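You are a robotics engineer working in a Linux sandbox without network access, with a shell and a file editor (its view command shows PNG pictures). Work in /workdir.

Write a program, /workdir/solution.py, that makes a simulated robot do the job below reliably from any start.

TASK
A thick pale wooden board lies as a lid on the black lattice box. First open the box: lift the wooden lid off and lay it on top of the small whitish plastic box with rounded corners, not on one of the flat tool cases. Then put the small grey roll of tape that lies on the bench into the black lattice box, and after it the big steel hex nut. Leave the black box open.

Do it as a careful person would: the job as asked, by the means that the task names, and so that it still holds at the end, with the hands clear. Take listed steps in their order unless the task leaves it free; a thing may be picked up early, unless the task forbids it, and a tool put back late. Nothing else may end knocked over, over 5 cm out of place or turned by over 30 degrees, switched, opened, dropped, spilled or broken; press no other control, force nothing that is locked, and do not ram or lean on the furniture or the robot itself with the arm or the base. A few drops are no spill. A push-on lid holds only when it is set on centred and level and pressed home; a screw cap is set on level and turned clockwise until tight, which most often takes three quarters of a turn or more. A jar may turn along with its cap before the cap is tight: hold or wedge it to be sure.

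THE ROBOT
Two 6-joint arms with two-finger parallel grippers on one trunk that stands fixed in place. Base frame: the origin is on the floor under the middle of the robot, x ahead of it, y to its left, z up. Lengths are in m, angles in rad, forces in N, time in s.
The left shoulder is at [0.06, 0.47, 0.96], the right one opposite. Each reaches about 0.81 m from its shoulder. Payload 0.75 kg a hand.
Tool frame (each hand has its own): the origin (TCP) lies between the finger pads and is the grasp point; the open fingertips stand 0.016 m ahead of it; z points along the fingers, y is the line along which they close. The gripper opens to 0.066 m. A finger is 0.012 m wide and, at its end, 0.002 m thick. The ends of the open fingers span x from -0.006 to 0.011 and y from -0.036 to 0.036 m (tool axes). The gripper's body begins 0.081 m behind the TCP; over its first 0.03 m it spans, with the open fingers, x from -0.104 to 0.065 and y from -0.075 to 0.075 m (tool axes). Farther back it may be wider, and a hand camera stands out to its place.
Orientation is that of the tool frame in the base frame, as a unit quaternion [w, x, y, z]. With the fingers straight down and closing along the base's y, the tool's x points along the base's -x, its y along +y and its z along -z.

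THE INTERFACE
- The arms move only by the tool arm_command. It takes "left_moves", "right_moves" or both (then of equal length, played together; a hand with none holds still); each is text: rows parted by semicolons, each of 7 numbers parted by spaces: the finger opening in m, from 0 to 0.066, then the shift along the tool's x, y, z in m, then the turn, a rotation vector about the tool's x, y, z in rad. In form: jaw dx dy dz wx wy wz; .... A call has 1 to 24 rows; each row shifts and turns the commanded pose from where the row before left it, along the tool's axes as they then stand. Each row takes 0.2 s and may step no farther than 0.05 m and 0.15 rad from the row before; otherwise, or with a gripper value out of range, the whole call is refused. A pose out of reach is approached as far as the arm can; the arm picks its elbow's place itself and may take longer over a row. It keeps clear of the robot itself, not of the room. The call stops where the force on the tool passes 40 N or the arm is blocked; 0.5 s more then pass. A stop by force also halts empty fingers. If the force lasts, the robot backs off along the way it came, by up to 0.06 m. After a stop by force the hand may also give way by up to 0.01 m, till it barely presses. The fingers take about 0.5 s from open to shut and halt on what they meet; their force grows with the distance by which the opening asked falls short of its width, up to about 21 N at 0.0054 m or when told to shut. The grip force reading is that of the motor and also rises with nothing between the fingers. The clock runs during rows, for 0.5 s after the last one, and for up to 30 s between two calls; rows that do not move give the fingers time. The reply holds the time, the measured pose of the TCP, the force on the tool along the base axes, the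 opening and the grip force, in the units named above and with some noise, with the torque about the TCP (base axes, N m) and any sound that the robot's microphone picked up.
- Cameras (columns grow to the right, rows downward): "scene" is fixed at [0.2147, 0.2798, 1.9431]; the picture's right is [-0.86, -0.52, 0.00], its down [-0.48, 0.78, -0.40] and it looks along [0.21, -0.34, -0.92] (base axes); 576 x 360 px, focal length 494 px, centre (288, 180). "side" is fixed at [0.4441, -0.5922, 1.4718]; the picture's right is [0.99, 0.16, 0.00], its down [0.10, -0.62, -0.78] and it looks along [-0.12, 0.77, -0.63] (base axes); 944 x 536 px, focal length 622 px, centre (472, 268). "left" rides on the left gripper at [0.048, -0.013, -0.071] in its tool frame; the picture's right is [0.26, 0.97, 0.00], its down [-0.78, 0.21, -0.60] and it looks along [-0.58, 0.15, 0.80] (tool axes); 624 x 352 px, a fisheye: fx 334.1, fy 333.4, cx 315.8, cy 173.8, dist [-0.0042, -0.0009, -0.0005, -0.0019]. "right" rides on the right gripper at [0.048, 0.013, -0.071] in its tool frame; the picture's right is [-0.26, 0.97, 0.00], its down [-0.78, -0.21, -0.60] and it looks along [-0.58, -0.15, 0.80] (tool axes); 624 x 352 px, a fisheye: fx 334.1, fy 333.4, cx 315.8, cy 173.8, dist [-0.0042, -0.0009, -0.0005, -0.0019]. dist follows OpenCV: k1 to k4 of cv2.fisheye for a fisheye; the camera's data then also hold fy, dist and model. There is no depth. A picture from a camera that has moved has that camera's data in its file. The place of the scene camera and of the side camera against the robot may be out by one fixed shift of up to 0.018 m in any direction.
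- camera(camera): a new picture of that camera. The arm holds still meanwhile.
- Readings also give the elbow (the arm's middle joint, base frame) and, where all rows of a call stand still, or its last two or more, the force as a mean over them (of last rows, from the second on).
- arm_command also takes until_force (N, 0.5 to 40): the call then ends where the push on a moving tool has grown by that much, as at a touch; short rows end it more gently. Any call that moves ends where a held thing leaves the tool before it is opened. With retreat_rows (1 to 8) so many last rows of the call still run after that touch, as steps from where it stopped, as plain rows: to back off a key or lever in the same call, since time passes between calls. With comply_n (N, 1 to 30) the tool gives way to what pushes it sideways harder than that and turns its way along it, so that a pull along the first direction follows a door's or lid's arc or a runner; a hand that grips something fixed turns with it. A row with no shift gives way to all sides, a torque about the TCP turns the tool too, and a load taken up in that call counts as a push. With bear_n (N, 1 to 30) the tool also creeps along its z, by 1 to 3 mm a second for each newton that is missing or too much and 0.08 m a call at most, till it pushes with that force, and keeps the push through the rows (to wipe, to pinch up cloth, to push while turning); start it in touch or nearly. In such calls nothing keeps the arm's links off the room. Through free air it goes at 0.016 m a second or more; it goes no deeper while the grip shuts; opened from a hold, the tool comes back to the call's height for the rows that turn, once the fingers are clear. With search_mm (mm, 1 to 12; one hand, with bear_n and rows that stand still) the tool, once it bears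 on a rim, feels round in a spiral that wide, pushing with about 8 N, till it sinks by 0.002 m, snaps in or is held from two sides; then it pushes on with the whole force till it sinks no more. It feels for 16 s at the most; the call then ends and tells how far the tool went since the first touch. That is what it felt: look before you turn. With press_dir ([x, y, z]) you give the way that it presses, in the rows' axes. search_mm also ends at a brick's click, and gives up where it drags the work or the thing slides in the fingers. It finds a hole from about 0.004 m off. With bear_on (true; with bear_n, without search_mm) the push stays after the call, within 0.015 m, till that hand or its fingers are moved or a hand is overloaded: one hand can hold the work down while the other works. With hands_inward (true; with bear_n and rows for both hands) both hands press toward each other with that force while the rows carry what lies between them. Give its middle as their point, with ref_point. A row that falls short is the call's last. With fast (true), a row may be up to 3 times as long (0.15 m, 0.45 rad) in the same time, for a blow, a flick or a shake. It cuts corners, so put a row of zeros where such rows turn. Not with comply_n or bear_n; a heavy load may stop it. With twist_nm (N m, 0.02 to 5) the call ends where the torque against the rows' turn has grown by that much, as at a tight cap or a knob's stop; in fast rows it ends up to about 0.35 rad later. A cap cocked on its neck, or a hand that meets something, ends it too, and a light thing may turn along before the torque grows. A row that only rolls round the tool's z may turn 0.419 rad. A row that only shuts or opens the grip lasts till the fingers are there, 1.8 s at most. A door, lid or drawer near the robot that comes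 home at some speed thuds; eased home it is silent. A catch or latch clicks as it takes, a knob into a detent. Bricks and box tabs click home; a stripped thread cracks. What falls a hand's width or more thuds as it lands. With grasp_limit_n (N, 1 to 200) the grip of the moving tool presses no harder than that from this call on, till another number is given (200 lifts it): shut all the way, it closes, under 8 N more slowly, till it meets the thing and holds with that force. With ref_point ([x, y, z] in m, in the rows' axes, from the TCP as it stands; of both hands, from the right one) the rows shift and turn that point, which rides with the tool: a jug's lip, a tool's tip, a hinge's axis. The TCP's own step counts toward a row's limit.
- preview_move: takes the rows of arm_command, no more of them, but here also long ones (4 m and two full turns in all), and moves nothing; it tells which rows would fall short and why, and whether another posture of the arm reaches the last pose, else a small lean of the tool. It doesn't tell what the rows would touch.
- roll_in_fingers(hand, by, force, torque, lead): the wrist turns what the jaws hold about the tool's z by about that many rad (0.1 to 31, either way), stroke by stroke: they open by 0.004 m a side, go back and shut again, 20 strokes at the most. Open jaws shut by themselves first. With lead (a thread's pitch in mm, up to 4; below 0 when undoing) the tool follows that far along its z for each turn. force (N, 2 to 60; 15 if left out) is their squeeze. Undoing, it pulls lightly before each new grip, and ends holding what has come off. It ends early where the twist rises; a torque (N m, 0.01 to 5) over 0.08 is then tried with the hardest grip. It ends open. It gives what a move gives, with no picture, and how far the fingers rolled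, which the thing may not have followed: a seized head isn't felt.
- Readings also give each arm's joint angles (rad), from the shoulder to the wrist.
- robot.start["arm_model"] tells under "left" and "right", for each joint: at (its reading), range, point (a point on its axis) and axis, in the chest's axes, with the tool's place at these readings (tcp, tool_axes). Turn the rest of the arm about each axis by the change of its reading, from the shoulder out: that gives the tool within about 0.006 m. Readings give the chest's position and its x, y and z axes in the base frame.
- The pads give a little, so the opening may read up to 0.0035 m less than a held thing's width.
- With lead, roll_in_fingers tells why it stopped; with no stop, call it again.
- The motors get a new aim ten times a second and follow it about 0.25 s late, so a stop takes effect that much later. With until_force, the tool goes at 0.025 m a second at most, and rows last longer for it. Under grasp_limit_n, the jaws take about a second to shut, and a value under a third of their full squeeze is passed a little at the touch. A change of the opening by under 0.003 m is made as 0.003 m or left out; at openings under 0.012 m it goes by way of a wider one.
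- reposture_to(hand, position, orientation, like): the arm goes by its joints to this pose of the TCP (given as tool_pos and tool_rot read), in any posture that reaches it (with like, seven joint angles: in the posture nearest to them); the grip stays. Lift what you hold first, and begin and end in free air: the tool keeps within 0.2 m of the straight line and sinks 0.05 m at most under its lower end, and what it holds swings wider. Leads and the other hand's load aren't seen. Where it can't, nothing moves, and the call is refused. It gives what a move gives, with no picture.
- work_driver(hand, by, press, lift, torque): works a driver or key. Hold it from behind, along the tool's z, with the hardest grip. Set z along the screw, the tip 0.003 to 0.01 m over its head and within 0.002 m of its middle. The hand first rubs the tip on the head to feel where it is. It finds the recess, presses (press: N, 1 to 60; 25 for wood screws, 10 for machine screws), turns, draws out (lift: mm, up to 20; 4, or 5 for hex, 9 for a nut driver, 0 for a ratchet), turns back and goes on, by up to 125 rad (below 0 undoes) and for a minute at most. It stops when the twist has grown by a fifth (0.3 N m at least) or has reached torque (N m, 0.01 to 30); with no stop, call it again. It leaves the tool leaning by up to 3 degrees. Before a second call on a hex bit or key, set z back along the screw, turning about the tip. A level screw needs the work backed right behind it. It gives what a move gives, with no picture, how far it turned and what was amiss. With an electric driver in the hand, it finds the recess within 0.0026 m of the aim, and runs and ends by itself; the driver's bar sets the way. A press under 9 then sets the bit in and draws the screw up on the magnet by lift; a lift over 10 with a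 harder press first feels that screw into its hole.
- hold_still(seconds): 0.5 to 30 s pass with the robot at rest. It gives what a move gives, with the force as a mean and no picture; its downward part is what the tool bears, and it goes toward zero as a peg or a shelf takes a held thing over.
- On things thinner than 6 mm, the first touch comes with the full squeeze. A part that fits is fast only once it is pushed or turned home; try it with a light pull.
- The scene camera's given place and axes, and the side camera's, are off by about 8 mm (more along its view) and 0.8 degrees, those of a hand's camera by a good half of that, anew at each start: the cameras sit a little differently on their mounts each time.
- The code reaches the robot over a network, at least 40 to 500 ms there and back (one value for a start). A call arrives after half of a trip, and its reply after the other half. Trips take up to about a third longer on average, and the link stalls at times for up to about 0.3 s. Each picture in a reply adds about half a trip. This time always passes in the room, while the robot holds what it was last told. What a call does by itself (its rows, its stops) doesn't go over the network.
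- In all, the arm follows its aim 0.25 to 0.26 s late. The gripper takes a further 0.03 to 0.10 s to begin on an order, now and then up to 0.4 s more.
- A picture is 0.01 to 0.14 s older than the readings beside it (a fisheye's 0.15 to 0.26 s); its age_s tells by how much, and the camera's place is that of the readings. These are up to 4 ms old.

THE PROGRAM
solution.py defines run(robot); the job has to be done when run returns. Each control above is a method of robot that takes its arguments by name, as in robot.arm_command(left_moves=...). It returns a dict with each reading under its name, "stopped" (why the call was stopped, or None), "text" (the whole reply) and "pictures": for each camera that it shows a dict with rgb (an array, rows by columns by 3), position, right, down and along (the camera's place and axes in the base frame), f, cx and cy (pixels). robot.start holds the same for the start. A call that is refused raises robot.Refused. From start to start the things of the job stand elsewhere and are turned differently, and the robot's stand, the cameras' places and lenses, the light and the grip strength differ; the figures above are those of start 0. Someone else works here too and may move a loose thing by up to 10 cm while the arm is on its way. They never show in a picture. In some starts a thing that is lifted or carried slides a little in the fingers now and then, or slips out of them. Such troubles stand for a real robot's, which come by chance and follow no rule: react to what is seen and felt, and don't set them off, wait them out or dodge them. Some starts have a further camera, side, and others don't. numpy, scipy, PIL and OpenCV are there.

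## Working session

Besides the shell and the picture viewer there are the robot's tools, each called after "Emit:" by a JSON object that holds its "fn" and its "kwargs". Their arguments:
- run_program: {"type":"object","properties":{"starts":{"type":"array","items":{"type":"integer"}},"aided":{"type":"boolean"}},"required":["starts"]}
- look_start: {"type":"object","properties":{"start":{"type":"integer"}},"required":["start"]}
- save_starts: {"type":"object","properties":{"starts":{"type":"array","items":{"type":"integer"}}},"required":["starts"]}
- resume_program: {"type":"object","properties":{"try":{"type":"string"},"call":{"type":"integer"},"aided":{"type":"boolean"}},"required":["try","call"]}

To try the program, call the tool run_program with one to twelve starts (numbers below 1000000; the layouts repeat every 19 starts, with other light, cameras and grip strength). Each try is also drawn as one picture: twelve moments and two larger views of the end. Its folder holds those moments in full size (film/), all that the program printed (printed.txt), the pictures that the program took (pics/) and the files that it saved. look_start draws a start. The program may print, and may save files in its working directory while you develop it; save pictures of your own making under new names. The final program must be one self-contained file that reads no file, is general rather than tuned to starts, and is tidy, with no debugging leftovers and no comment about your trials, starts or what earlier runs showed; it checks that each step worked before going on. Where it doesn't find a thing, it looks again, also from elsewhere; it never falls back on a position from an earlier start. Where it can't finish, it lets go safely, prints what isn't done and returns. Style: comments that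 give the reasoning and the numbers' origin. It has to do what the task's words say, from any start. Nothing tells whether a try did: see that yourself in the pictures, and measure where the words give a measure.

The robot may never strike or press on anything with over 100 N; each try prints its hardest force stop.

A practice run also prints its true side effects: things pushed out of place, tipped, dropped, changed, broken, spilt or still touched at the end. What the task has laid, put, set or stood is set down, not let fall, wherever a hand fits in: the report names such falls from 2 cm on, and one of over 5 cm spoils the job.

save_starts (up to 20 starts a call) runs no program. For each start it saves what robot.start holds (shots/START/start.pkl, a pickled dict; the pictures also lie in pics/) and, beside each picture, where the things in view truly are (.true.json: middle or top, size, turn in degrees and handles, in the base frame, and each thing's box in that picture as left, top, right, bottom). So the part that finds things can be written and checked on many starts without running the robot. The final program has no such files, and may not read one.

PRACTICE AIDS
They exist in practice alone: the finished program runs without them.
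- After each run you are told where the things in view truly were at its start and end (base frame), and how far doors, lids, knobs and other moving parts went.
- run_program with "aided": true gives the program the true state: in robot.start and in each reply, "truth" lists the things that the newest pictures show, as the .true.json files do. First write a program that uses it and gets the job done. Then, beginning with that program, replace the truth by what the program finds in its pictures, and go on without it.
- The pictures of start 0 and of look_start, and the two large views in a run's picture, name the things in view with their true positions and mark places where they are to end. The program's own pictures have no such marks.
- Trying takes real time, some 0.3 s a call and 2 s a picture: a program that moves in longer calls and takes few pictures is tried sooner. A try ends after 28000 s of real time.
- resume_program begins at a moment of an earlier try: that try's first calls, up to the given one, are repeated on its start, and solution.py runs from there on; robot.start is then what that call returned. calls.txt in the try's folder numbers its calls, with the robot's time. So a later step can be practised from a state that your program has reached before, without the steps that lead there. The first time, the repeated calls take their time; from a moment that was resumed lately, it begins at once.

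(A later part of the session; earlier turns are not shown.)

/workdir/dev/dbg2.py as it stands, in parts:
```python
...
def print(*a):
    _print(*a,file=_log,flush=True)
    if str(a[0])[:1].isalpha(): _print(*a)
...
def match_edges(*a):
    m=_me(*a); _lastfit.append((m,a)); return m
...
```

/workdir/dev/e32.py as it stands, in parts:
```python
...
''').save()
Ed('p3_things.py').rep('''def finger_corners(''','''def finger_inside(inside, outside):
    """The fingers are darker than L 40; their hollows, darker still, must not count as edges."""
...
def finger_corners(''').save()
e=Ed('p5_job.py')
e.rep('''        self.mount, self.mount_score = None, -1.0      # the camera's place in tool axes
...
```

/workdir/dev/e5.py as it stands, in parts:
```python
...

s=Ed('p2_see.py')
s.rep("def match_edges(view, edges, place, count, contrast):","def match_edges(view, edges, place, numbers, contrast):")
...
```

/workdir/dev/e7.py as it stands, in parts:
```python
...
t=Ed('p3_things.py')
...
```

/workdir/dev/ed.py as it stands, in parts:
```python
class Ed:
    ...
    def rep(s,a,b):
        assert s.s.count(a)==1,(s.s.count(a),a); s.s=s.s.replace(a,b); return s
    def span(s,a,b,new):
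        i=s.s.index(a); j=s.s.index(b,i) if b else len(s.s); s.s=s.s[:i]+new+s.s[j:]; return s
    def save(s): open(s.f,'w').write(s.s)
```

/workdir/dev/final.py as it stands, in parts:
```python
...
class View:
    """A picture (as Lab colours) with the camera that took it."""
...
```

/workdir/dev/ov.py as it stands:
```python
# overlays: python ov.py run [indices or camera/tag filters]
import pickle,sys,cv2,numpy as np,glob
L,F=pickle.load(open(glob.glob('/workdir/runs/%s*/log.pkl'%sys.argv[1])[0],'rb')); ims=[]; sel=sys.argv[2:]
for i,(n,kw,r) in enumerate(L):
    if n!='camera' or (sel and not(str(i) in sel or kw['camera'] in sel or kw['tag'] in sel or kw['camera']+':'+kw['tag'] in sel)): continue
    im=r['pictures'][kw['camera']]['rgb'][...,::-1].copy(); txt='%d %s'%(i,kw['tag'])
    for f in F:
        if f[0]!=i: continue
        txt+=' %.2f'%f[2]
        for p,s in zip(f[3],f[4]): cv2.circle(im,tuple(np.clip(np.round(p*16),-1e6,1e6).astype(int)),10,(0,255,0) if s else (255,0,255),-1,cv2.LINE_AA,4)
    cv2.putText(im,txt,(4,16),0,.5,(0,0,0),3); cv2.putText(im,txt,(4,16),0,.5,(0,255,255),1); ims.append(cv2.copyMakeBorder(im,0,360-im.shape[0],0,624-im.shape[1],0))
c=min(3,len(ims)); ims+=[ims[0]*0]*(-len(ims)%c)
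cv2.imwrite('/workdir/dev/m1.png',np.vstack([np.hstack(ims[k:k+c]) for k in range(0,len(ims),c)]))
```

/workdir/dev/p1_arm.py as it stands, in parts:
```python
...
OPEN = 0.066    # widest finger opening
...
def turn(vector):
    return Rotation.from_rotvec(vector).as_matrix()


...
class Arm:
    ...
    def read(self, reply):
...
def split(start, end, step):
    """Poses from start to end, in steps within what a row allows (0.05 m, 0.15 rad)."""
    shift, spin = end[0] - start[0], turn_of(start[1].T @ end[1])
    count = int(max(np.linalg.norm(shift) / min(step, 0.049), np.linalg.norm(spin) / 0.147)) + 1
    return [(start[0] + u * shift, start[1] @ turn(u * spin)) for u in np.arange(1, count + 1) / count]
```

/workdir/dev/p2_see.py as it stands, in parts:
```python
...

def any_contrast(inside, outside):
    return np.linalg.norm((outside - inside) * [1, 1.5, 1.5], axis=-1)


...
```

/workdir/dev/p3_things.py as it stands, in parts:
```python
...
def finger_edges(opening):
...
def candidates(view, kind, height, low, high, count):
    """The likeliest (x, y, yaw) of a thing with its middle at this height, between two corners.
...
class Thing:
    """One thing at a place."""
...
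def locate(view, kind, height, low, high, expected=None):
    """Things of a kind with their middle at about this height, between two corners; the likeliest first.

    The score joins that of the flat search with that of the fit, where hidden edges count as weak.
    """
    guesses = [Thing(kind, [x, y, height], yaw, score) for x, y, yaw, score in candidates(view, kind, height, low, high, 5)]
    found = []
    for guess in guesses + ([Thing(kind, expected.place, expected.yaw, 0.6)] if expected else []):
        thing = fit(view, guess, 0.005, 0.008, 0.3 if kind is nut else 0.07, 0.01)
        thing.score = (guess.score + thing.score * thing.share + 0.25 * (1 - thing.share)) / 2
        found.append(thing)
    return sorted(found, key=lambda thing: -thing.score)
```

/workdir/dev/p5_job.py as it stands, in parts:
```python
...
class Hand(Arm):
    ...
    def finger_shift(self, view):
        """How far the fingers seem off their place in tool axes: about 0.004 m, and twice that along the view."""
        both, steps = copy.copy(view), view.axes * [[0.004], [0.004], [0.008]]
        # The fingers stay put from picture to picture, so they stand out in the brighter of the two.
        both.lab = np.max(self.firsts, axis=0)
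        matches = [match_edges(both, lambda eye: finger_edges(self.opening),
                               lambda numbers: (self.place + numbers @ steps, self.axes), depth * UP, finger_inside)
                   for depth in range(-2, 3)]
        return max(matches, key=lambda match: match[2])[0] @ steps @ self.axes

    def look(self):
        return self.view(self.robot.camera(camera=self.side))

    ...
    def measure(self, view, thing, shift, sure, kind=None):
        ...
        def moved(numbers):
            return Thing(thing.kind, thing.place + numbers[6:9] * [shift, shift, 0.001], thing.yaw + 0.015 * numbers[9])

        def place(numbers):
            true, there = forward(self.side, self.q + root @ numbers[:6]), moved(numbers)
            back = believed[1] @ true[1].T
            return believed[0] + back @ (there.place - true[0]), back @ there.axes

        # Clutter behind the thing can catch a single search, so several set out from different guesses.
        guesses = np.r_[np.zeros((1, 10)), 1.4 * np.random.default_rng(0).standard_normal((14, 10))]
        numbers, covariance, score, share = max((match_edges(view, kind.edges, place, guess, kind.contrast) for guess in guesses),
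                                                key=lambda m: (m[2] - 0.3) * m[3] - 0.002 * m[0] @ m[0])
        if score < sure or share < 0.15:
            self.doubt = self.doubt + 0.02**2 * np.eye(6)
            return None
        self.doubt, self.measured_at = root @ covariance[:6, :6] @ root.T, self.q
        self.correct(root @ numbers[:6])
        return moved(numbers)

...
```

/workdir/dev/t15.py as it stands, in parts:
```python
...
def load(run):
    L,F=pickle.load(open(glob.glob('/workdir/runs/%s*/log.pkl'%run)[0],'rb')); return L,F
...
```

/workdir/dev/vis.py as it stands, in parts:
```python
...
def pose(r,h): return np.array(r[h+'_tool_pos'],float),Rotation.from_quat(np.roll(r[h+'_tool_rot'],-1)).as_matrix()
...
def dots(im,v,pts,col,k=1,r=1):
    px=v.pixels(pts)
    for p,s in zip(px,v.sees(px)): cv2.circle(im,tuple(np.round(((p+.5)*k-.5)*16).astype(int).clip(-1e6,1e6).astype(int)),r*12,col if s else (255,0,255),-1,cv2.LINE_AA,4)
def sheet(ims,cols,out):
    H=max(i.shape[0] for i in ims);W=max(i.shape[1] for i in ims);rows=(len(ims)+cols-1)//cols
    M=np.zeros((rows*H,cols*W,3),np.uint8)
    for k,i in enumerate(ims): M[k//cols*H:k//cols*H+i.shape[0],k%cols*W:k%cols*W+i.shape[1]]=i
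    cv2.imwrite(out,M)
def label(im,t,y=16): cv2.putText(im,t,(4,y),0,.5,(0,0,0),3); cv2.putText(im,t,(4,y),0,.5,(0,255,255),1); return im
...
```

View /workdir/dev/m1.png

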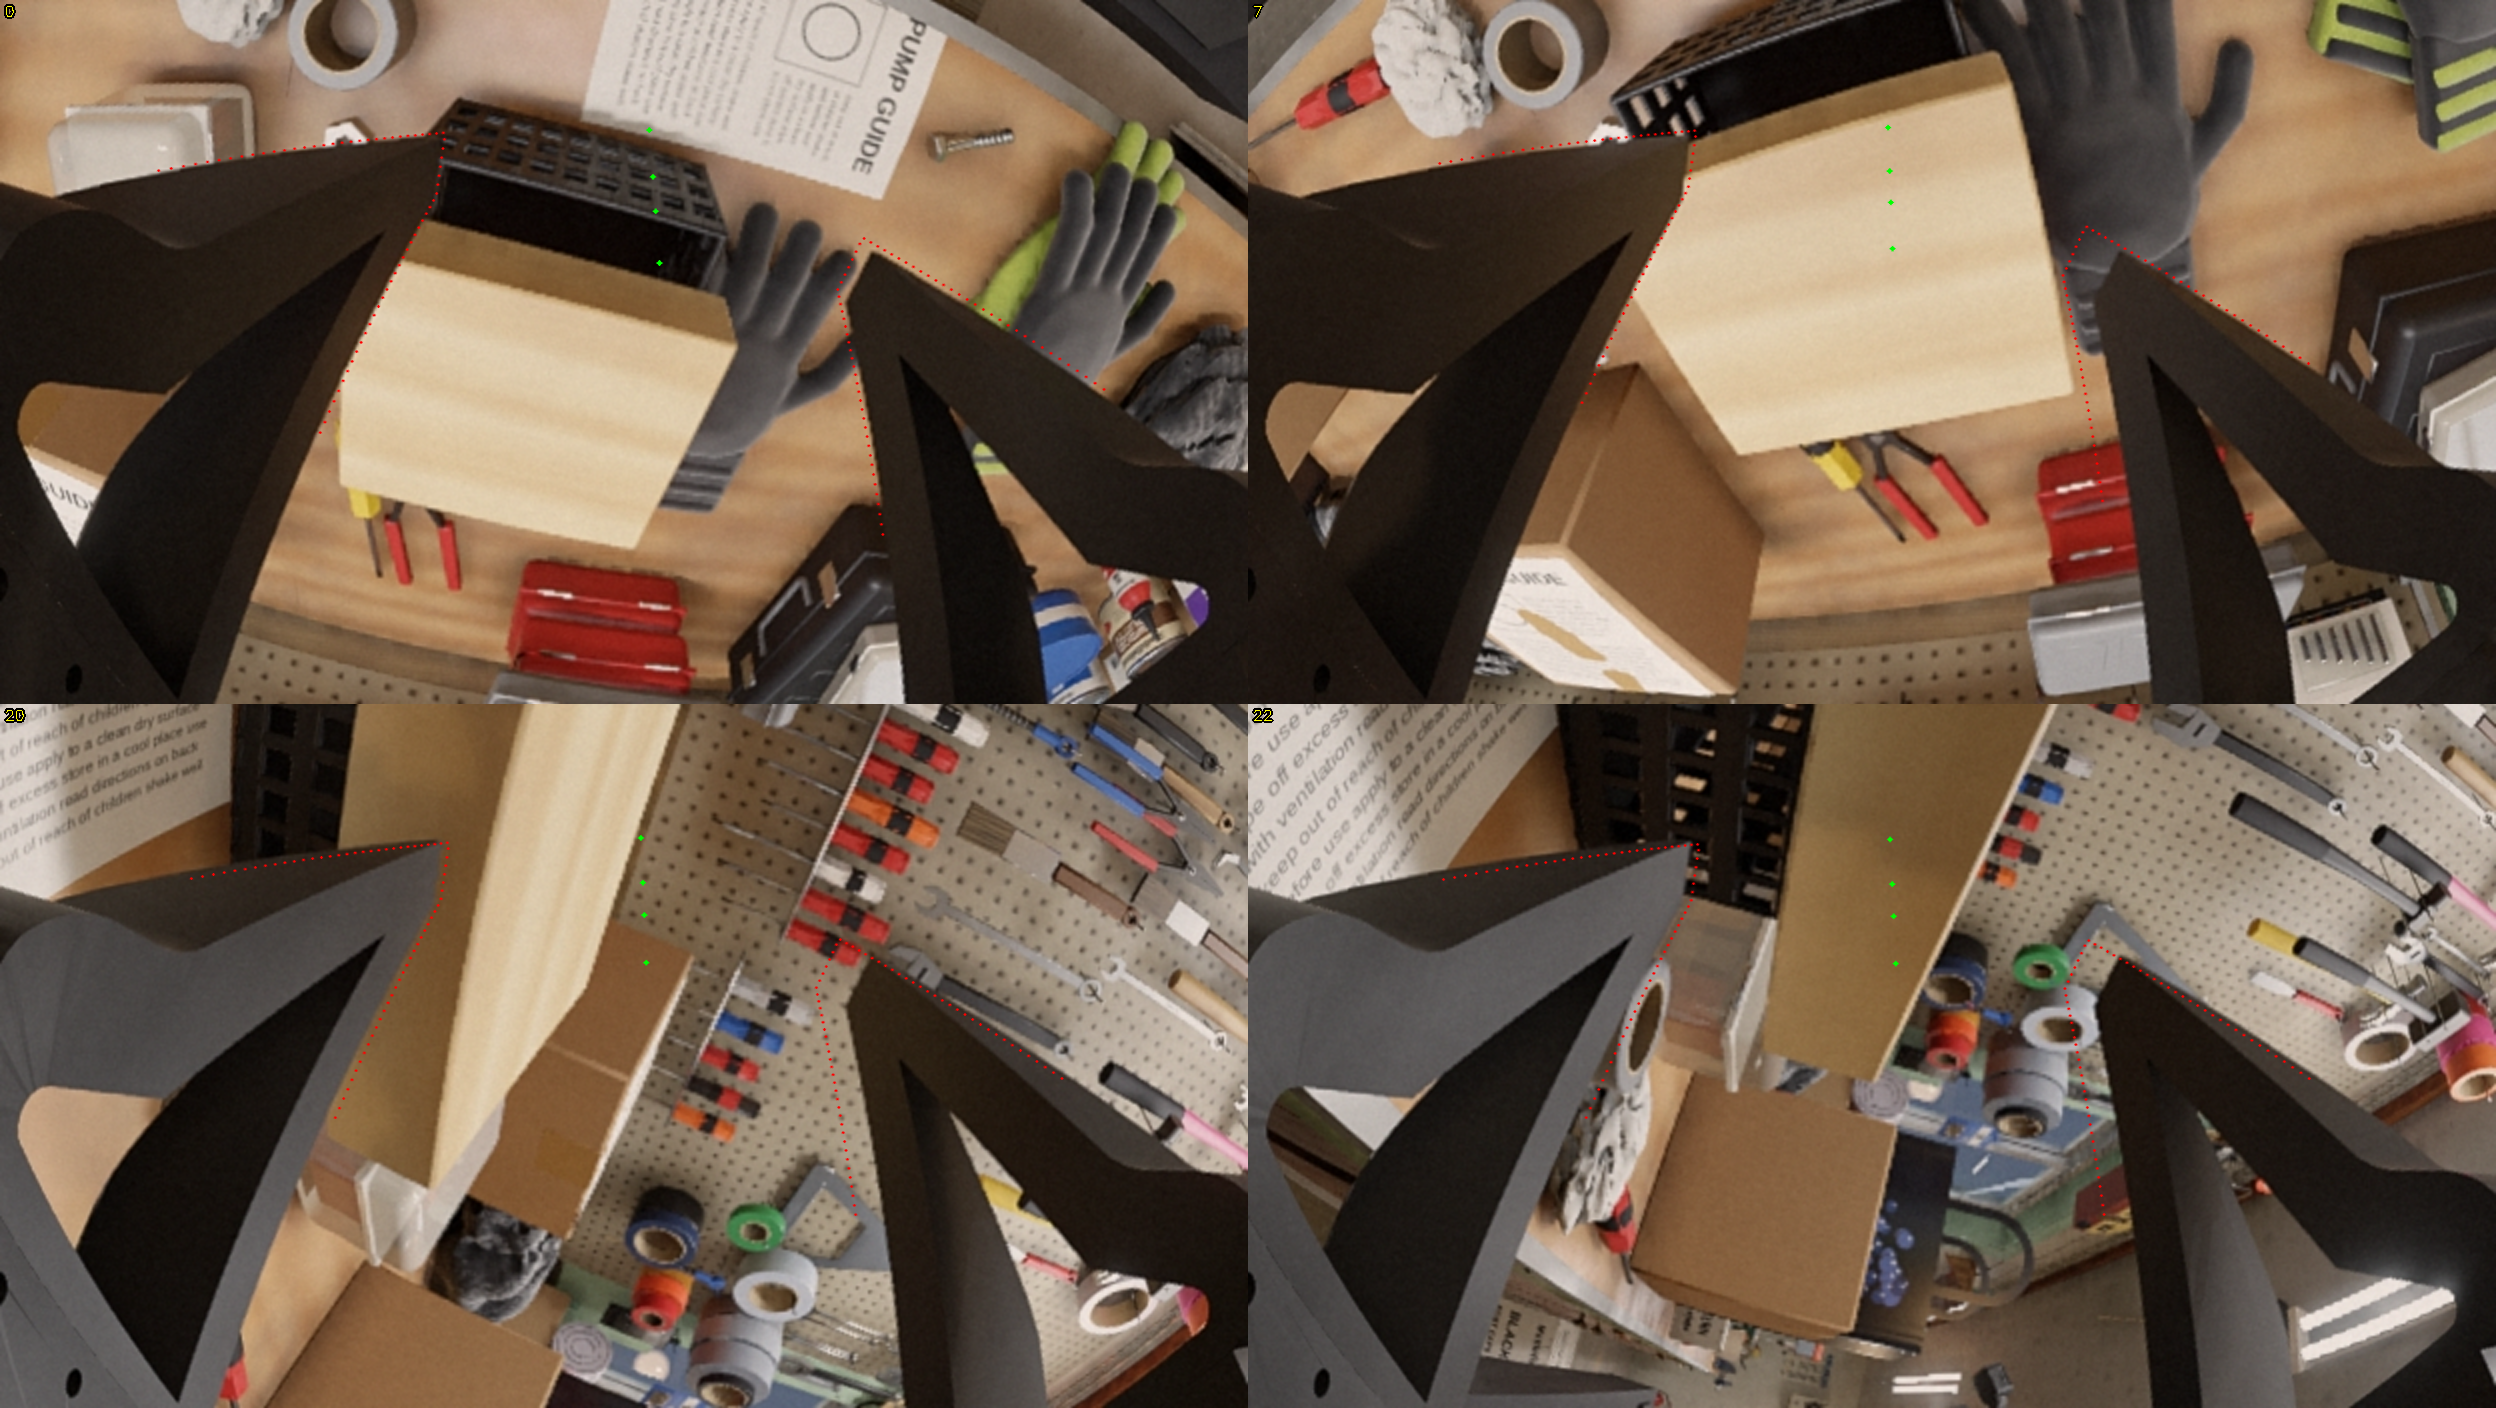

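```bash
cd /workdir/dev; cat > t27.py <<'E'
exec(open('/workdir/dev/vis.py').read())
def fit6(v,p,R,op,rot=0.012,starts=None):
    D=v.axes*np.array([[.004],[.004],[.008]])
    def place(n):
        T=turn(n[3:]@v.axes*rot); return v.eye+T@(p-v.eye)+n[:3]@D, T@R
    G=np.r_[np.zeros((1,6)),1.3*np.random.default_rng(0).standard_normal((starts or 14,6))]
    ms=[match_edges(v,lambda e:finger_edges(op),place,g,finger_inside) for g in G]
    nn,cov,sc,_=max(ms,key=lambda m:m[2]); return nn,sc,place(nn),np.sqrt(np.diag(cov)),sorted([round(m[2],2) for m in ms])[::-1]
if __name__=='__main__':
  ims=[]
  for d in sorted(sum((glob.glob('/workdir/runs/%s*'%a) for a in sys.argv[1:]),[])):
    L,F=pickle.load(open(d+'/log.pkl','rb')); last=L[0][2]; labs=[]
    for i,(n,kw,r) in enumerate(L):
        if 'left_tool_pos' in r: last=r
        if (i==0 or (n=='camera' and kw['camera']=='left')) and last['left_opening']>OPEN-.002 and pose(last,'left')[1][2,2]<-.7:
            v=View(r['pictures']['left']); p,R=pose(last,'left'); labs.append(v.lab); op=last['left_opening']
    v.lab=np.max(labs,0); nn,sc,(pp,RR),sd,scs=fit6(v,p,R,op)
    print(d.split('/')[-1],len(labs),'shift',(nn[:3]*[4,4,8]).round(1),'rot',np.degrees(nn[3:]*.012).round(2),'sc %.2f'%sc,'tcp',((pp-p)@R*1e3).round(1),scs[:6])
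    im=cv2.cvtColor((v.lab[...,0]*2.55).astype(np.uint8),8); dots(im,v,pp+finger_edges(op)[0]@RR.T,(0,0,255)); ims.append(label(im[40:,130:580].copy(),d[-12:]))
  sheet(ims,4,'/workdir/dev/m1.png')
E
python t27.py 031
```

```text
031_start100 6 shift [-4.1  2.3  2.3] rot [ 0.57 -0.01  0.43] sc 0.79 tcp [-3.5 -3.3  0.9] [np.float64(0.79), np.float64(0.79), np.float64(0.79), np.float64(0.79), np.float64(0.79), np.float64(0.79)]
031_start101 6 shift [ 0.5 -4.9 -1.7] rot [-0.06 -0.06 -0.1 ] sc 0.86 tcp [ 4.8 -0.9  1.5] [np.float64(0.86), np.float64(0.86), np.float64(0.86), np.float64(0.86), np.float64(0.85), np.float64(0.85)]
031_start102 6 shift [ 2.  -3.4 -0.7] rot [ 0.11  0.12 -0.24] sc 0.77 tcp [3.7 1.3 1.5] [np.float64(0.77), np.float64(0.77), np.float64(0.77), np.float64(0.77), np.float64(0.77), np.float64(0.77)]
031_start103 6 shift [-2.2  3.2  2.9] rot [-0.06 -0.12 -0.05] sc 0.84 tcp [-4.8 -1.2  0.4] [np.float64(0.84), np.float64(0.84), np.float64(0.84), np.float64(0.84), np.float64(0.84), np.float64(0.84)]
031_start104 6 shift [-1.4 -2.3  6.6] rot [ 0.3  -0.04  0.18] sc 0.81 tcp [-2. -1.  7.] [np.float64(0.81), np.float64(0.81), np.float64(0.81), np.float64(0.81), np.float64(0.81), np.float64(0.81)]
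031_start105 6 shift [ 0.7  1.1 -5.2] rot [ 0.08  0.04 -0.36] sc 0.80 tcp [ 2.5  0.1 -4.8] [np.float64(0.8), np.float64(0.8), np.float64(0.8), np.float64(0.8), np.float64(0.79), np.float64(0.79)]
031_start106 6 shift [-7.2 -0.4  0. ] rot [ 0.13 -0.3   0.02] sc 0.86 tcp [-1.5 -7.6  0.4] [np.float64(0.86), np.float64(0.86), np.float64(0.85), np.float64(0.85), np.float64(0.85), np.float64(0.85)]
031_start107 10 shift [0.1 5.3 6.6] rot [ 0.24  0.07 -0.46] sc 0.81 tcp [-7.6  2.2  2.3] [np.float64(0.81), np.float64(0.81), np.float64(0.8), np.float64(0.8), np.float64(0.8), np.float64(0.8)]
031_start108 6 shift [ 2.  -2.  -1.6] rot [0.12 0.14 0.05] sc 0.84 tcp [ 3.2  1.4 -0. ] [np.float64(0.84), np.float64(0.83), np.float64(0.83), np.float64(0.83), np.float64(0.83), np.float64(0.83)]
031_start109 6 shift [ 0.  -1.  -8.7] rot [-0.17 -0.16 -0.09] sc 0.81 tcp [ 5.5 -1.7 -6.5] [np.float64(0.81), np.float64(0.8), np.float64(0.8), np.float64(0.8), np.float64(0.8), np.float64(0.8)]
031_start110 8 shift [-1.8 -6.6 -1.2] rot [ 0.09 -0.18 -0.15] sc 0.79 tcp [ 5.4 -3.6  3. ] [np.float64(0.79), np.float64(0.79), np.float64(0.79), np.float64(0.79), np.float64(0.79), np.float64(0.79)]
031_start111 10 shift [ 1.9 -5.5  1.2] rot [-0.03  0.01  0.44] sc 0.74 tcp [4.  1.  4.2] [np.float64(0.74), np.float64(0.74), np.float64(0.74), np.float64(0.74), np.float64(0.74), np.float64(0.74)]
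```

View /workdir/dev/m1.png

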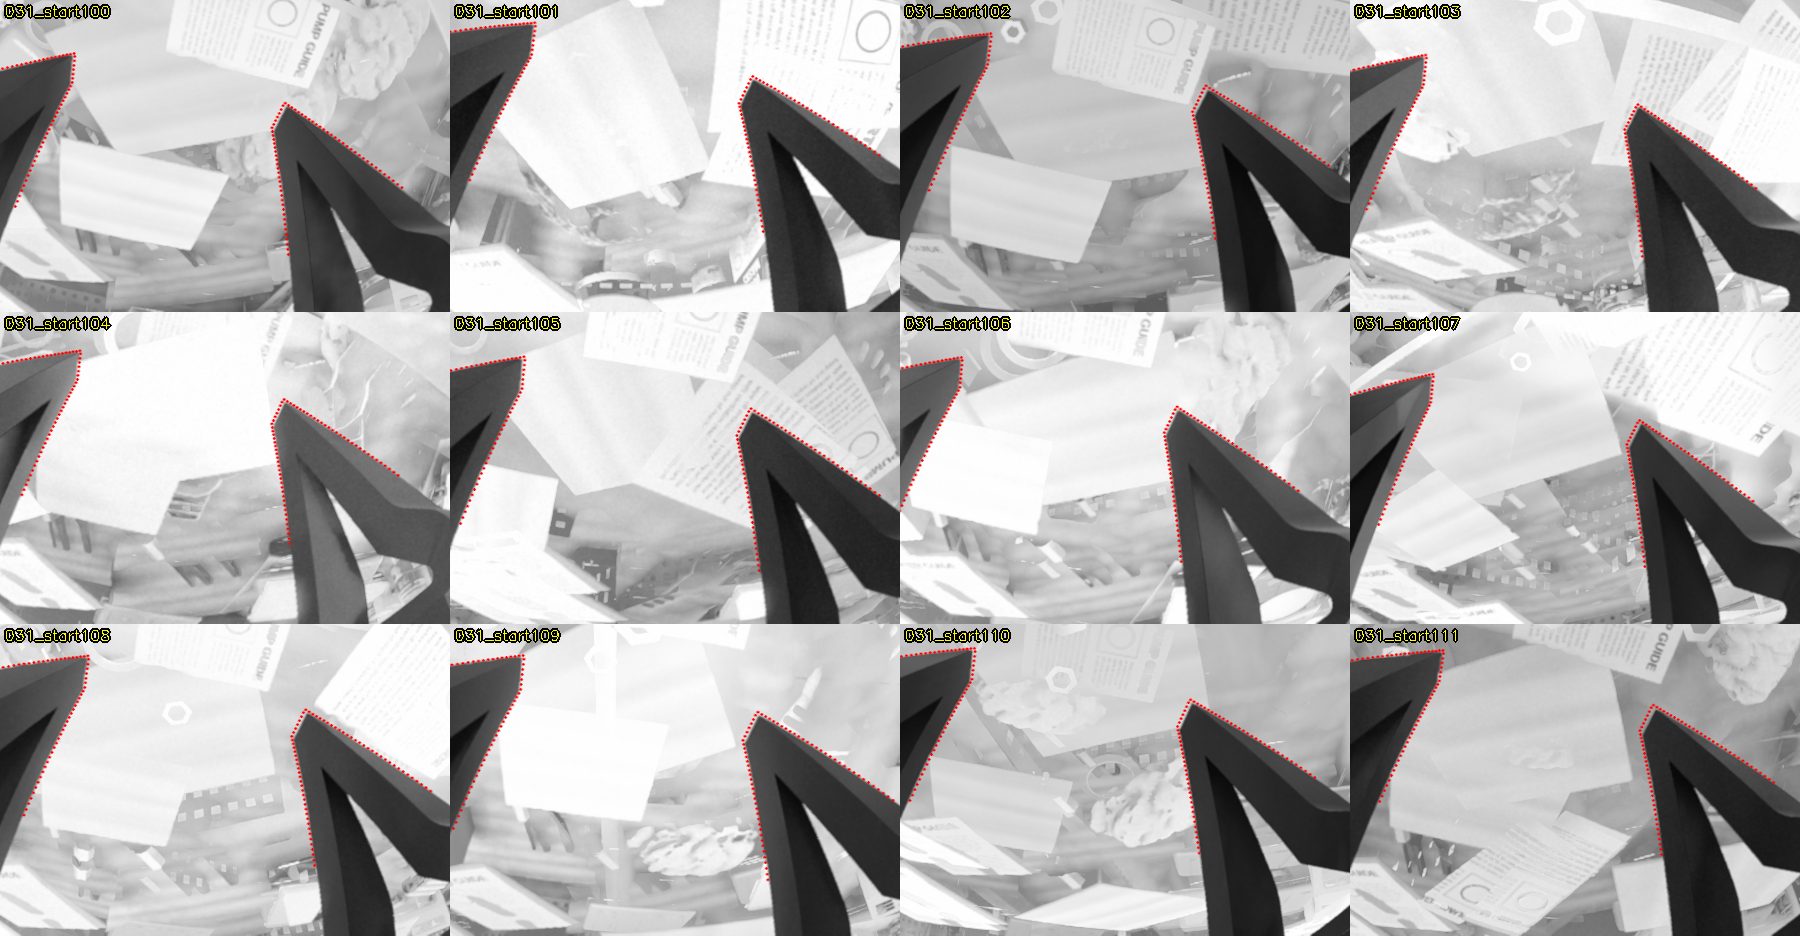

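```bash
cd /workdir/dev; cat > t28.py <<'E'
exec(open('/workdir/dev/t27.py').read().split("if __name__")[0])
import time
rot=float(sys.argv[1])
for d in sorted(sum((glob.glob('/workdir/runs/%s*'%a) for a in sys.argv[2:]),[])):
    L,F=pickle.load(open(d+'/log.pkl','rb')); last=L[0][2]; labs=[];idx=[]
    for i,(n,kw,r) in enumerate(L):
        if 'left_tool_pos' in r: last=r
        if (i==0 or (n=='camera' and kw['camera']=='left')) and last['left_opening']>OPEN-.002:
            v=View(r['pictures']['left']); p,R=pose(last,'left'); labs.append(v.lab); op=last['left_opening']; idx.append(R[2,2]<-.7)
    down=[l for l,k in zip(labs,idx) if k]; out=[]; t0=time.time()
    for S in (down,down[:1],down[:2],labs[:3],labs[:6]):
        v.lab=np.max(S,0); nn,sc,(pp,RR),sd,scs=fit6(v,p,R,op,rot,8); t=(pp-p)@R*1e3
        if not out: ref=t; out.append('%s roll %.1f %.2f |'%(t.round(1),np.degrees(nn[5]*rot),sc))
        else: out.append('%.1f/%.2f'%(np.linalg.norm(t-ref),sc))
    print(d.split('/')[-1],*out,'%.1fs'%((time.time()-t0)/5))
E
python t28.py 0.014 031 030 & python t28.py 0.014 029 028 027 > o1.txt; wait; cat o1.txt
```

```text
030_start1 [-1.1 -0.1  3.4] roll -0.1 0.80 | 0.4/0.58 0.0/0.80 0.6/0.81 0.5/0.82 2.3s
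030_start11 [-4.6 -0.4 -0. ] roll -0.1 0.81 | 0.6/0.51 0.4/0.76 0.2/0.82 0.3/0.85 2.9s
030_start12 [ 8.2 -2.6 -0.4] roll -0.6 0.80 | 0.7/0.51 0.2/0.67 0.2/0.75 0.3/0.81 2.8s
030_start13 [ 5.5 -1.6 -3.9] roll -0.1 0.84 | 0.1/0.79 0.1/0.83 0.4/0.76 0.6/0.77 2.7s
030_start14 [ 3.9 -5.4 -5.5] roll -0.9 0.82 | 0.3/0.70 0.2/0.80 0.3/0.79 0.1/0.81 2.7s
030_start17 [ 3.8 -1.   6.7] roll 0.1 0.84 | 1.0/0.68 0.3/0.81 0.2/0.82 0.5/0.81 3.2s
030_start18 [-5.  -0.1  9.2] roll 0.2 0.82 | 0.2/0.53 0.4/0.74 0.1/0.76 0.3/0.81 2.1s
030_start6 [-1.1  1.3  4.9] roll -0.1 0.85 | 1.0/0.63 0.5/0.78 0.6/0.84 0.6/0.83 2.2s
030_start7 [2.4 1.6 5.2] roll 0.0 0.82 | 0.4/0.65 0.3/0.82 0.1/0.82 0.1/0.82 2.4s
030_start9 [-12.1   1.9  11.8] roll -0.1 0.85 | 0.5/0.54 0.4/0.80 0.2/0.80 0.6/0.70 1.9s
031_start100 [-3.5 -3.3  0.8] roll 0.4 0.80 | 0.5/0.62 0.1/0.72 0.2/0.75 0.3/0.76 2.2s
031_start101 [ 4.9 -0.9  1.4] roll -0.1 0.85 | 0.2/0.79 0.2/0.85 0.2/0.86 0.3/0.85 3.2s
031_start102 [3.7 1.3 1.6] roll -0.2 0.77 | 0.4/0.66 0.2/0.75 0.3/0.74 0.4/0.73 2.3s
031_start103 [-4.7 -1.3  0.4] roll -0.1 0.84 | 0.4/0.66 0.3/0.80 0.3/0.79 0.2/0.81 2.3s
031_start104 [-2.  -0.9  6.8] roll 0.2 0.81 | 0.2/0.63 0.1/0.77 0.5/0.79 0.5/0.80 0.7s
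031_start105 [ 2.5  0.1 -5. ] roll -0.4 0.80 | 0.3/0.59 0.8/0.68 7.9/0.74 0.3/0.77 0.7s
031_start106 [-1.5 -7.5  0.4] roll 0.0 0.86 | 0.1/0.61 0.1/0.80 0.6/0.69 0.6/0.74 0.8s
031_start107 [-7.7  2.2  2.7] roll -0.5 0.80 | 0.4/0.67 0.2/0.71 0.4/0.74 0.2/0.75 0.8s
031_start108 [ 3.4  1.4 -0.5] roll 0.1 0.84 | 0.6/0.61 0.1/0.75 0.2/0.77 0.3/0.82 0.8s
031_start109 [ 5.4 -1.7 -6.2] roll -0.1 0.80 | 0.4/0.69 0.3/0.74 0.3/0.81 0.4/0.81 0.8s
031_start110 [ 5.3 -3.6  3.2] roll -0.2 0.80 | 0.3/0.51 0.2/0.70 0.1/0.77 0.3/0.77 0.8s
031_start111 [4.1 1.  4.2] roll 0.5 0.75 | 0.3/0.50 0.1/0.67 0.1/0.74 0.4/0.77 0.8s
027_start0 [-2.4  0.3  9.1] roll 0.2 0.83 | 0.0/0.68 0.1/0.77 0.1/0.76 0.1/0.82 2.2s
027_start10 [2.1 1.8 0.7] roll -0.4 0.77 | 0.4/0.56 0.8/0.63 0.6/0.72 0.5/0.78 2.8s
027_start15 [ 6.1 -0.7 -3.6] roll 0.1 0.82 | 0.2/0.69 0.0/0.82 0.1/0.83 0.1/0.83 2.5s
027_start16 [-0.1  5.3  1. ] roll 0.2 0.84 | 0.3/0.63 0.5/0.77 0.6/0.80 0.5/0.81 2.6s
028_start15 [ 7.6  0.6 -3.3] roll -0.0 0.85 | 0.2/0.69 0.2/0.82 0.3/0.84 0.3/0.84 2.7s
028_start16 [0.4 4.  1.5] roll 0.1 0.85 | 0.7/0.63 0.2/0.77 0.2/0.83 0.1/0.84 3.2s
028_start2 [ 2.7 -1.5  1.9] roll -0.1 0.75 | 0.1/0.62 0.3/0.74 0.2/0.75 0.2/0.76 2.2s
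028_start4 [ 3.9 -0.1 -0.1] roll 0.1 0.84 | 0.8/0.68 0.4/0.79 0.6/0.78 0.7/0.79 2.3s
029_start1 [-0.4 -0.8  3.5] roll 0.0 0.86 | 1.3/0.59 0.7/0.78 0.4/0.81 0.2/0.83 2.4s
029_start11 [-4.3 -0.6  0. ] roll 0.0 0.87 | 0.6/0.50 0.4/0.76 0.4/0.82 0.2/0.86 2.3s
029_start3 [1.6 2.2 6.6] roll -0.3 0.83 | 0.5/0.59 0.2/0.79 0.1/0.81 0.3/0.82 2.3s
029_start5 [-0.7 -2.4  2.2] roll -0.1 0.86 | 0.3/0.50 0.2/0.74 0.6/0.67 0.8/0.70 3.2s
029_start8 [ 0.3 -1.6  5. ] roll 0.4 0.83 | 0.3/0.61 0.1/0.75 0.1/0.76 0.1/0.81 2.3s
029_start9 [-12.9   1.7  12.7] roll -0.0 0.85 | 0.3/0.53 0.5/0.79 0.5/0.79 1.2/0.65 2.0s
```

```bash
cd /workdir/dev; python - <<'E'
from ed import Ed
e=Ed('p5_job.py')
e.span('''        matches = [match_edges(both, lambda eye: finger_edges(self.opening),''','''    def look(self):''','''        matches = [match_edges(both, lambda eye: finger_edges(self.opening),
                               lambda numbers: (self.place + numbers[:3] @ steps, turn(0.014 * numbers[3:]) @ self.axes),
                               guess, finger_inside) for guess in guesses(6)]
        return max(matches, key=lambda match: match[2])[0][:3] @ steps @ self.axes

''')
e.rep('''        # Clutter behind the thing can catch a single search, so several set out from different guesses.
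        guesses = np.r_[np.zeros((1, 10)), 1.4 * np.random.default_rng(0).standard_normal((14, 10))]
        numbers, covariance, score, share = max((match_edges(view, kind.edges, place, guess, kind.contrast) for guess in guesses),
                                                key=lambda m: (m[2] - 0.3) * m[3] - 0.002 * m[0] @ m[0])
''','''        matches = [match_edges(view, kind.edges, place, guess, kind.contrast) for guess in guesses(10)]
        numbers, covariance, score, share = max(matches, key=lambda m: (m[2] - 0.3) * m[3] - 0.002 * m[0] @ m[0])
''')
e.save()
e=Ed('p2_see.py')
e.rep('''def any_contrast(''','''def guesses(count):
    """Where searches for so many numbers set out; clutter can catch a single one."""
    return np.r_[np.zeros((1, count)), 1.4 * np.random.default_rng(0).standard_normal((14, count))]


def any_contrast(''').save()
e=Ed('p3_things.py')
e.rep('''    guesses = [Thing(kind, [x, y, height], yaw, score) for x, y, yaw, score in candidates(view, kind, height, low, high, 5)]''','''    rough = [Thing(kind, [x, y, height], yaw, score) for x, y, yaw, score in candidates(view, kind, height, low, high, 5)]''').rep('for guess in guesses + ([Thing','for guess in rough + ([Thing').save()
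E
cat ed.py; sed -n 36,56p p5_job.py; grep -n "black box \[" ../runs/031_start103/log.txt | grep -v "locate\|measure"; grep -n "black box \[" ../runs/031_start106/log.txt | grep -v "locate\|measure"
```

```text
class Ed:
    def __init__(s,f): s.f='/workdir/dev/'+f; s.s=open(s.f).read()
    def rep(s,a,b):
        assert s.s.count(a)==1,(s.s.count(a),a); s.s=s.s.replace(a,b); return s
    def span(s,a,b,new):
        i=s.s.index(a); j=s.s.index(b,i) if b else len(s.s); s.s=s.s[:i]+new+s.s[j:]; return s
    def save(s): open(s.f,'w').write(s.s)
                           for change in 0.001 * np.eye(6)]) / 0.001
        self.doubt = np.linalg.inv(np.diag(np.radians([2, 1.2, 1.5, 3.5, 2.5, 2.5])**-2) + slopes @ slopes.T / 0.004**2)

    def view(self, reply):
        """The hand's picture with the fingers marked in it. Wide open, they show where the camera sits."""
        view = View(reply["pictures"][self.side])
        given = (view.eye - self.reading[0]) @ self.reading[1]
        view.eye, view.axes = self.place + self.axes @ given, view.axes @ self.reading[1] @ self.axes.T
        if len(self.firsts) < 2 and (self.mount is None or self.opening > OPEN - 0.002):
            self.firsts.append(view.lab)
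            self.mount = given - self.finger_shift(view)
        view.eye = self.place + self.axes @ self.mount
        for sign in (1, -1):
            view.cover(self.place + finger_corners(self.opening, sign) @ self.axes.T)
        return view

    def finger_shift(self, view):
        """How far the fingers seem off their place in tool axes: about 0.004 m, and twice that along the view."""
        both, steps = copy.copy(view), view.axes * [[0.004], [0.004], [0.008]]
        # The fingers stay put from picture to picture, so they stand out in the brighter of the two.
        both.lab = np.max(self.firsts, axis=0)
5:  [5] scene open_box board [517  82 920]/173/0 black box [517  82 855]/83/0 white box [ 471 -209  855]/28/0 tape [390   0 827]/0/90 nut [305  -3 816]/-96/0
21:  [16] scene open_box board [519 162 920]/174/0 black box [517  85 855]/83/0
150:  [113] left look_into black box [508  98 855]/83/0 tape [501 143 831]/-101/90 nut [511  45 820]/-74/0
4:  [4] scene open_box board [520 180 920]/90/0 black box [520 180 855]/0/0 white box [494  -9 855]/-84/0 tape [390  50 827]/0/90 nut [318  60 816]/-70/0
19:  [14] scene open_box board [436 176 920]/92/0 black box [517 180 855]/0/0
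143:  [111] left look_into black box [512 174 855]/0/0 tape [461 179 831]/-100/90 nut [527 182 820]/90/0
```

```bash
cd /workdir/dev; sed -n 120,152p ../runs/031_start103/log.txt; echo; sed -n 115,145p ../runs/031_start106/log.txt; python ov.py 031_start103 set_in look_into; cp m1.png m2.png; python ov.py 031_start106 set_in look_into; python -c "
import cv2,numpy as np
a,b=cv2.imread('m2.png'),cv2.imread('m1.png'); cv2.imwrite('m1.png',np.vstack([a,b]))"
```

```text
 185.4 stow      l [ 241  560 1138] err [ 1  0 -2] rot 0.5 F [ -6  -5 -10] jaw 0.0659 q2 1.77
  [89] scene stow
      locate(next 0.51) black box [513  93 867] yaw 83 tilt 0 score 0.78 share 1.00 true err [-4  8 12] yaw 0
      locate(next 0.43) nut [304  -4 814] yaw 52 tilt 0 score 0.50 share 1.00 true err [-1 -1 -2] yaw -2
 193.8 pick      l [ 310   -2 1025] err [ 1  2 -5] rot 0.8 F [-12  21  -8] jaw 0.0659 q2 1.03
 196.3 pick      l [307  -6 928] err [-1 -2 -1] rot 0.5 F [-11  21  -4] jaw 0.0659 q2 1.04
  [92] left pick
      locate(next 0.00) nut [307   5 824] yaw 54 tilt 0 score 0.70 share 1.00 true err [2 8 8] yaw 0
 200.7 pick      l [314   3 878] err [ 3 -2  1] rot 0.9 F [ 2 -3  6] jaw 0.0439 q2 1.13
 201.8 pick      l [312   6 875] err [ 2  1 -2] rot 0.3 F [1 0 4] jaw 0.0439 q2 1.13
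  [95] left pick
      locate(next 0.00) nut [307   4 823] yaw 54 tilt 0 score 0.59 share 1.00 true err [2 7 7] yaw 0
 205.3 pick      l [311   5 835] err [ 0  1 -1] rot 0.2 F [ 3 -3  6] jaw 0.0439 q2 1.18
 206.8 grip 0 [310   5 833] opening 0.0256 force 33.1
 210.1 pick      l [311   4 936] err [0 0 1] rot 0.2 F [ -1  -1 -10] jaw 0.0256 q2 1.01
 213.0 set_in    l [ 309    4 1012] err [-1  1  2] rot 0.4 F [ 10 -16   1] jaw 0.0256 q2 1.03
 216.9 set_in    l [ 534   48 1003] err [ 0  1 -7] rot 1.3 F [-19  14  -4] jaw 0.0256 q2 0.99
 219.0 set_in    l [533  46 950] err [-1 -2  2] rot 0.9 F [ 3 -3  6] jaw 0.0256 q2 1.05
 220.0 set_in    l [533  48 945] err [-1  1 -3] rot 0.4 F [-18  14  -3] jaw 0.0256 q2 1.05
 221.5 set_in    l [536  48 950] err [3 0 3] rot 0.4 F [ 12 -12   0] jaw 0.0256 q2 1.03
 222.6 set_in    l [533  51 943] err [ 0  3 -4] rot 0.8 F [ 20 -16  -1] jaw 0.0256 q2 1.05
  [105] left set_in nut [534  38 929]/-76/30
      measure |n|2.1 [-4  1] off [-0.6 -1.5 -0.7  4.7 -1.   2.5] step [10  2 21] as black box [494  89 836] yaw 83 tilt 3 score 0.60 share 0.22 true err [-23   4 -19] yaw 0
 226.7 set_in    l [530  49 868] err [0 1 0] rot 0.4 F [-9  8  2] jaw 0.0256 q2 1.03
 228.7 set_in    l [533  45 859] err [ 3 -4 20] rot 1.8 F [-18  15  12] jaw 0.0256 q2 0.99
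 230.0 set_in    l [533  44 859] err [ 4 -4 20] rot 2.1 F [-11   8  21] jaw 0.0256 q2 0.99
 231.5 grip 0.044 [534  41 861] opening 0.0422 force 0.2
 234.1 set_in    l [525  53 861] err [ -4   5 -37] rot 3.8 F [-3  3 -7] jaw 0.0437 q2 0.98
 236.2 look_into l [531  50 992] err [  2   1 -18] rot 1.4 F [ 2  0 -8] jaw 0.0437 q2 1.04
 239.6 look_into l [ 464  133 1009] err [3 0 4] rot 1.0 F [ 19 -16   2] jaw 0.0657 q2 1.01
  [113] left look_into black box [508  98 855]/83/0 tape [501 143 831]/-101/90 nut [511  45 820]/-74/0
      locate(next 0.37) nut [538  42 826] yaw 29 tilt 0 score 0.59 share 1.00 true err [27 -3  6] yaw 13
 242.0 finish    l [ 459  132 1098] err [-1  0 -2] rot 0.6 F [ 8 -5 -1] jaw 0.0657 q2 0.99

      locate(next 0.32) tape [459 182 833] yaw -0 tilt 0 score 0.70 share 1.00 true err [-6 -3  2] yaw 0
 214.2 stow      l [ 452  214 1098] err [ 1 -3 -2] rot 0.5 F [ -1   0 -10] jaw 0.0659 q2 1.01
 218.6 stow      l [ 235  558 1147] err [-5 -2  7] rot 1.5 F [ 2 -1 -8] jaw 0.0659 q2 1.75
  [89] scene stow
      locate(next 0.49) black box [503 179 845] yaw -180 tilt 0 score 0.69 share 1.00 true err [-14  -1 -10] yaw 0
      locate(next 0.41) nut [319  61 816] yaw 17 tilt 0 score 0.58 share 1.00 true err [1 1 0] yaw -3
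 231.5 pick      l [ 315   57 1017] err [  0  -3 -13] rot 1.4 F [-12  20  -9] jaw 0.0659 q2 1.03
 234.4 pick      l [317  59 928] err [ 2 -1  0] rot 0.3 F [ 2 -4  7] jaw 0.0659 q2 1.32
  [93] left pick
      locate(next 0.35) nut [314  61 817] yaw 21 tilt 0 score 0.79 share 1.00 true err [-4  1  1] yaw 1
 240.4 pick      l [309  60 869] err [0 1 0] rot 0.3 F [ 3 -4  6] jaw 0.0439 q2 1.45
  [95] left pick
      locate(next 0.22) nut [314  62 816] yaw 21 tilt 0 score 0.77 share 1.00 true err [-4  2  0] yaw 1
 243.9 pick      l [309  61 828] err [-1  1 -1] rot 0.3 F [ 1 -2  5] jaw 0.0439 q2 1.49
 245.7 grip 0 [310  61 827] opening 0.0259 force 21.3
 249.1 pick      l [311  60 920] err [ 1  0 -8] rot 1.1 F [ -1   1 -10] jaw 0.0259 q2 1.34
 252.7 set_in    l [ 311   60 1012] err [1 0 2] rot 0.3 F [-3  4 -9] jaw 0.0259 q2 1.12
 261.6 set_in    l [ 523  179 1009] err [-2  0 -1] rot 0.3 F [-19  11  -7] jaw 0.0259 q2 1.06
 263.9 set_in    l [527 180 942] err [2 0 0] rot 0.4 F [-21  13  -5] jaw 0.0259 q2 1.00
  [103] left set_in nut [528 182 928]/90/9
      measure |n|1.7 [3 0] off [ 0.2 -2.   0.6 -3.4  0.2  1.7] step [-3 -4 16] as black box [502 184 840] yaw -179 tilt 1 score 0.82 share 0.31 true err [-15   4 -15] yaw 1
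 268.4 set_in    l [529 179 862] err [ 1  0 -1] rot 0.2 F [-22  13   0] jaw 0.0259 q2 1.02
 270.8 set_in    l [531 179 851] err [ 4 -1 16] rot 1.8 F [-21  13  12] jaw 0.0259 q2 0.99
 272.4 set_in    l [532 178 846] err [ 5 -1 11] rot 1.5 F [-20  14  18] jaw 0.0257 q2 0.98
 274.1 grip 0.044 [533 180 845] opening 0.0423 force 0.1
 276.7 set_in    l [522 181 868] err [ -5   2 -24] rot 2.8 F [ 22 -14  -3] jaw 0.0437 q2 1.04
 279.0 look_into l [ 525  179 1003] err [-3  0 -7] rot 0.7 F [ 3 -2 -5] jaw 0.0437 q2 1.05
 281.6 look_into l [ 441  217 1006] err [ 1 -1  1] rot 0.1 F [ 19 -11   3] jaw 0.0657 q2 1.28
  [111] left look_into black box [512 174 855]/0/0 tape [461 179 831]/-100/90 nut [527 182 820]/90/0
      locate(next 0.32) nut [522 173 832] yaw 58 tilt 0 score 0.72 share 1.00 true err [-5 -9 12] yaw -2
 284.7 finish    l [ 442  215 1092] err [ 2 -2 -8] rot 1.1 F [-18  13 -13] jaw 0.0657 q2 1.01
```

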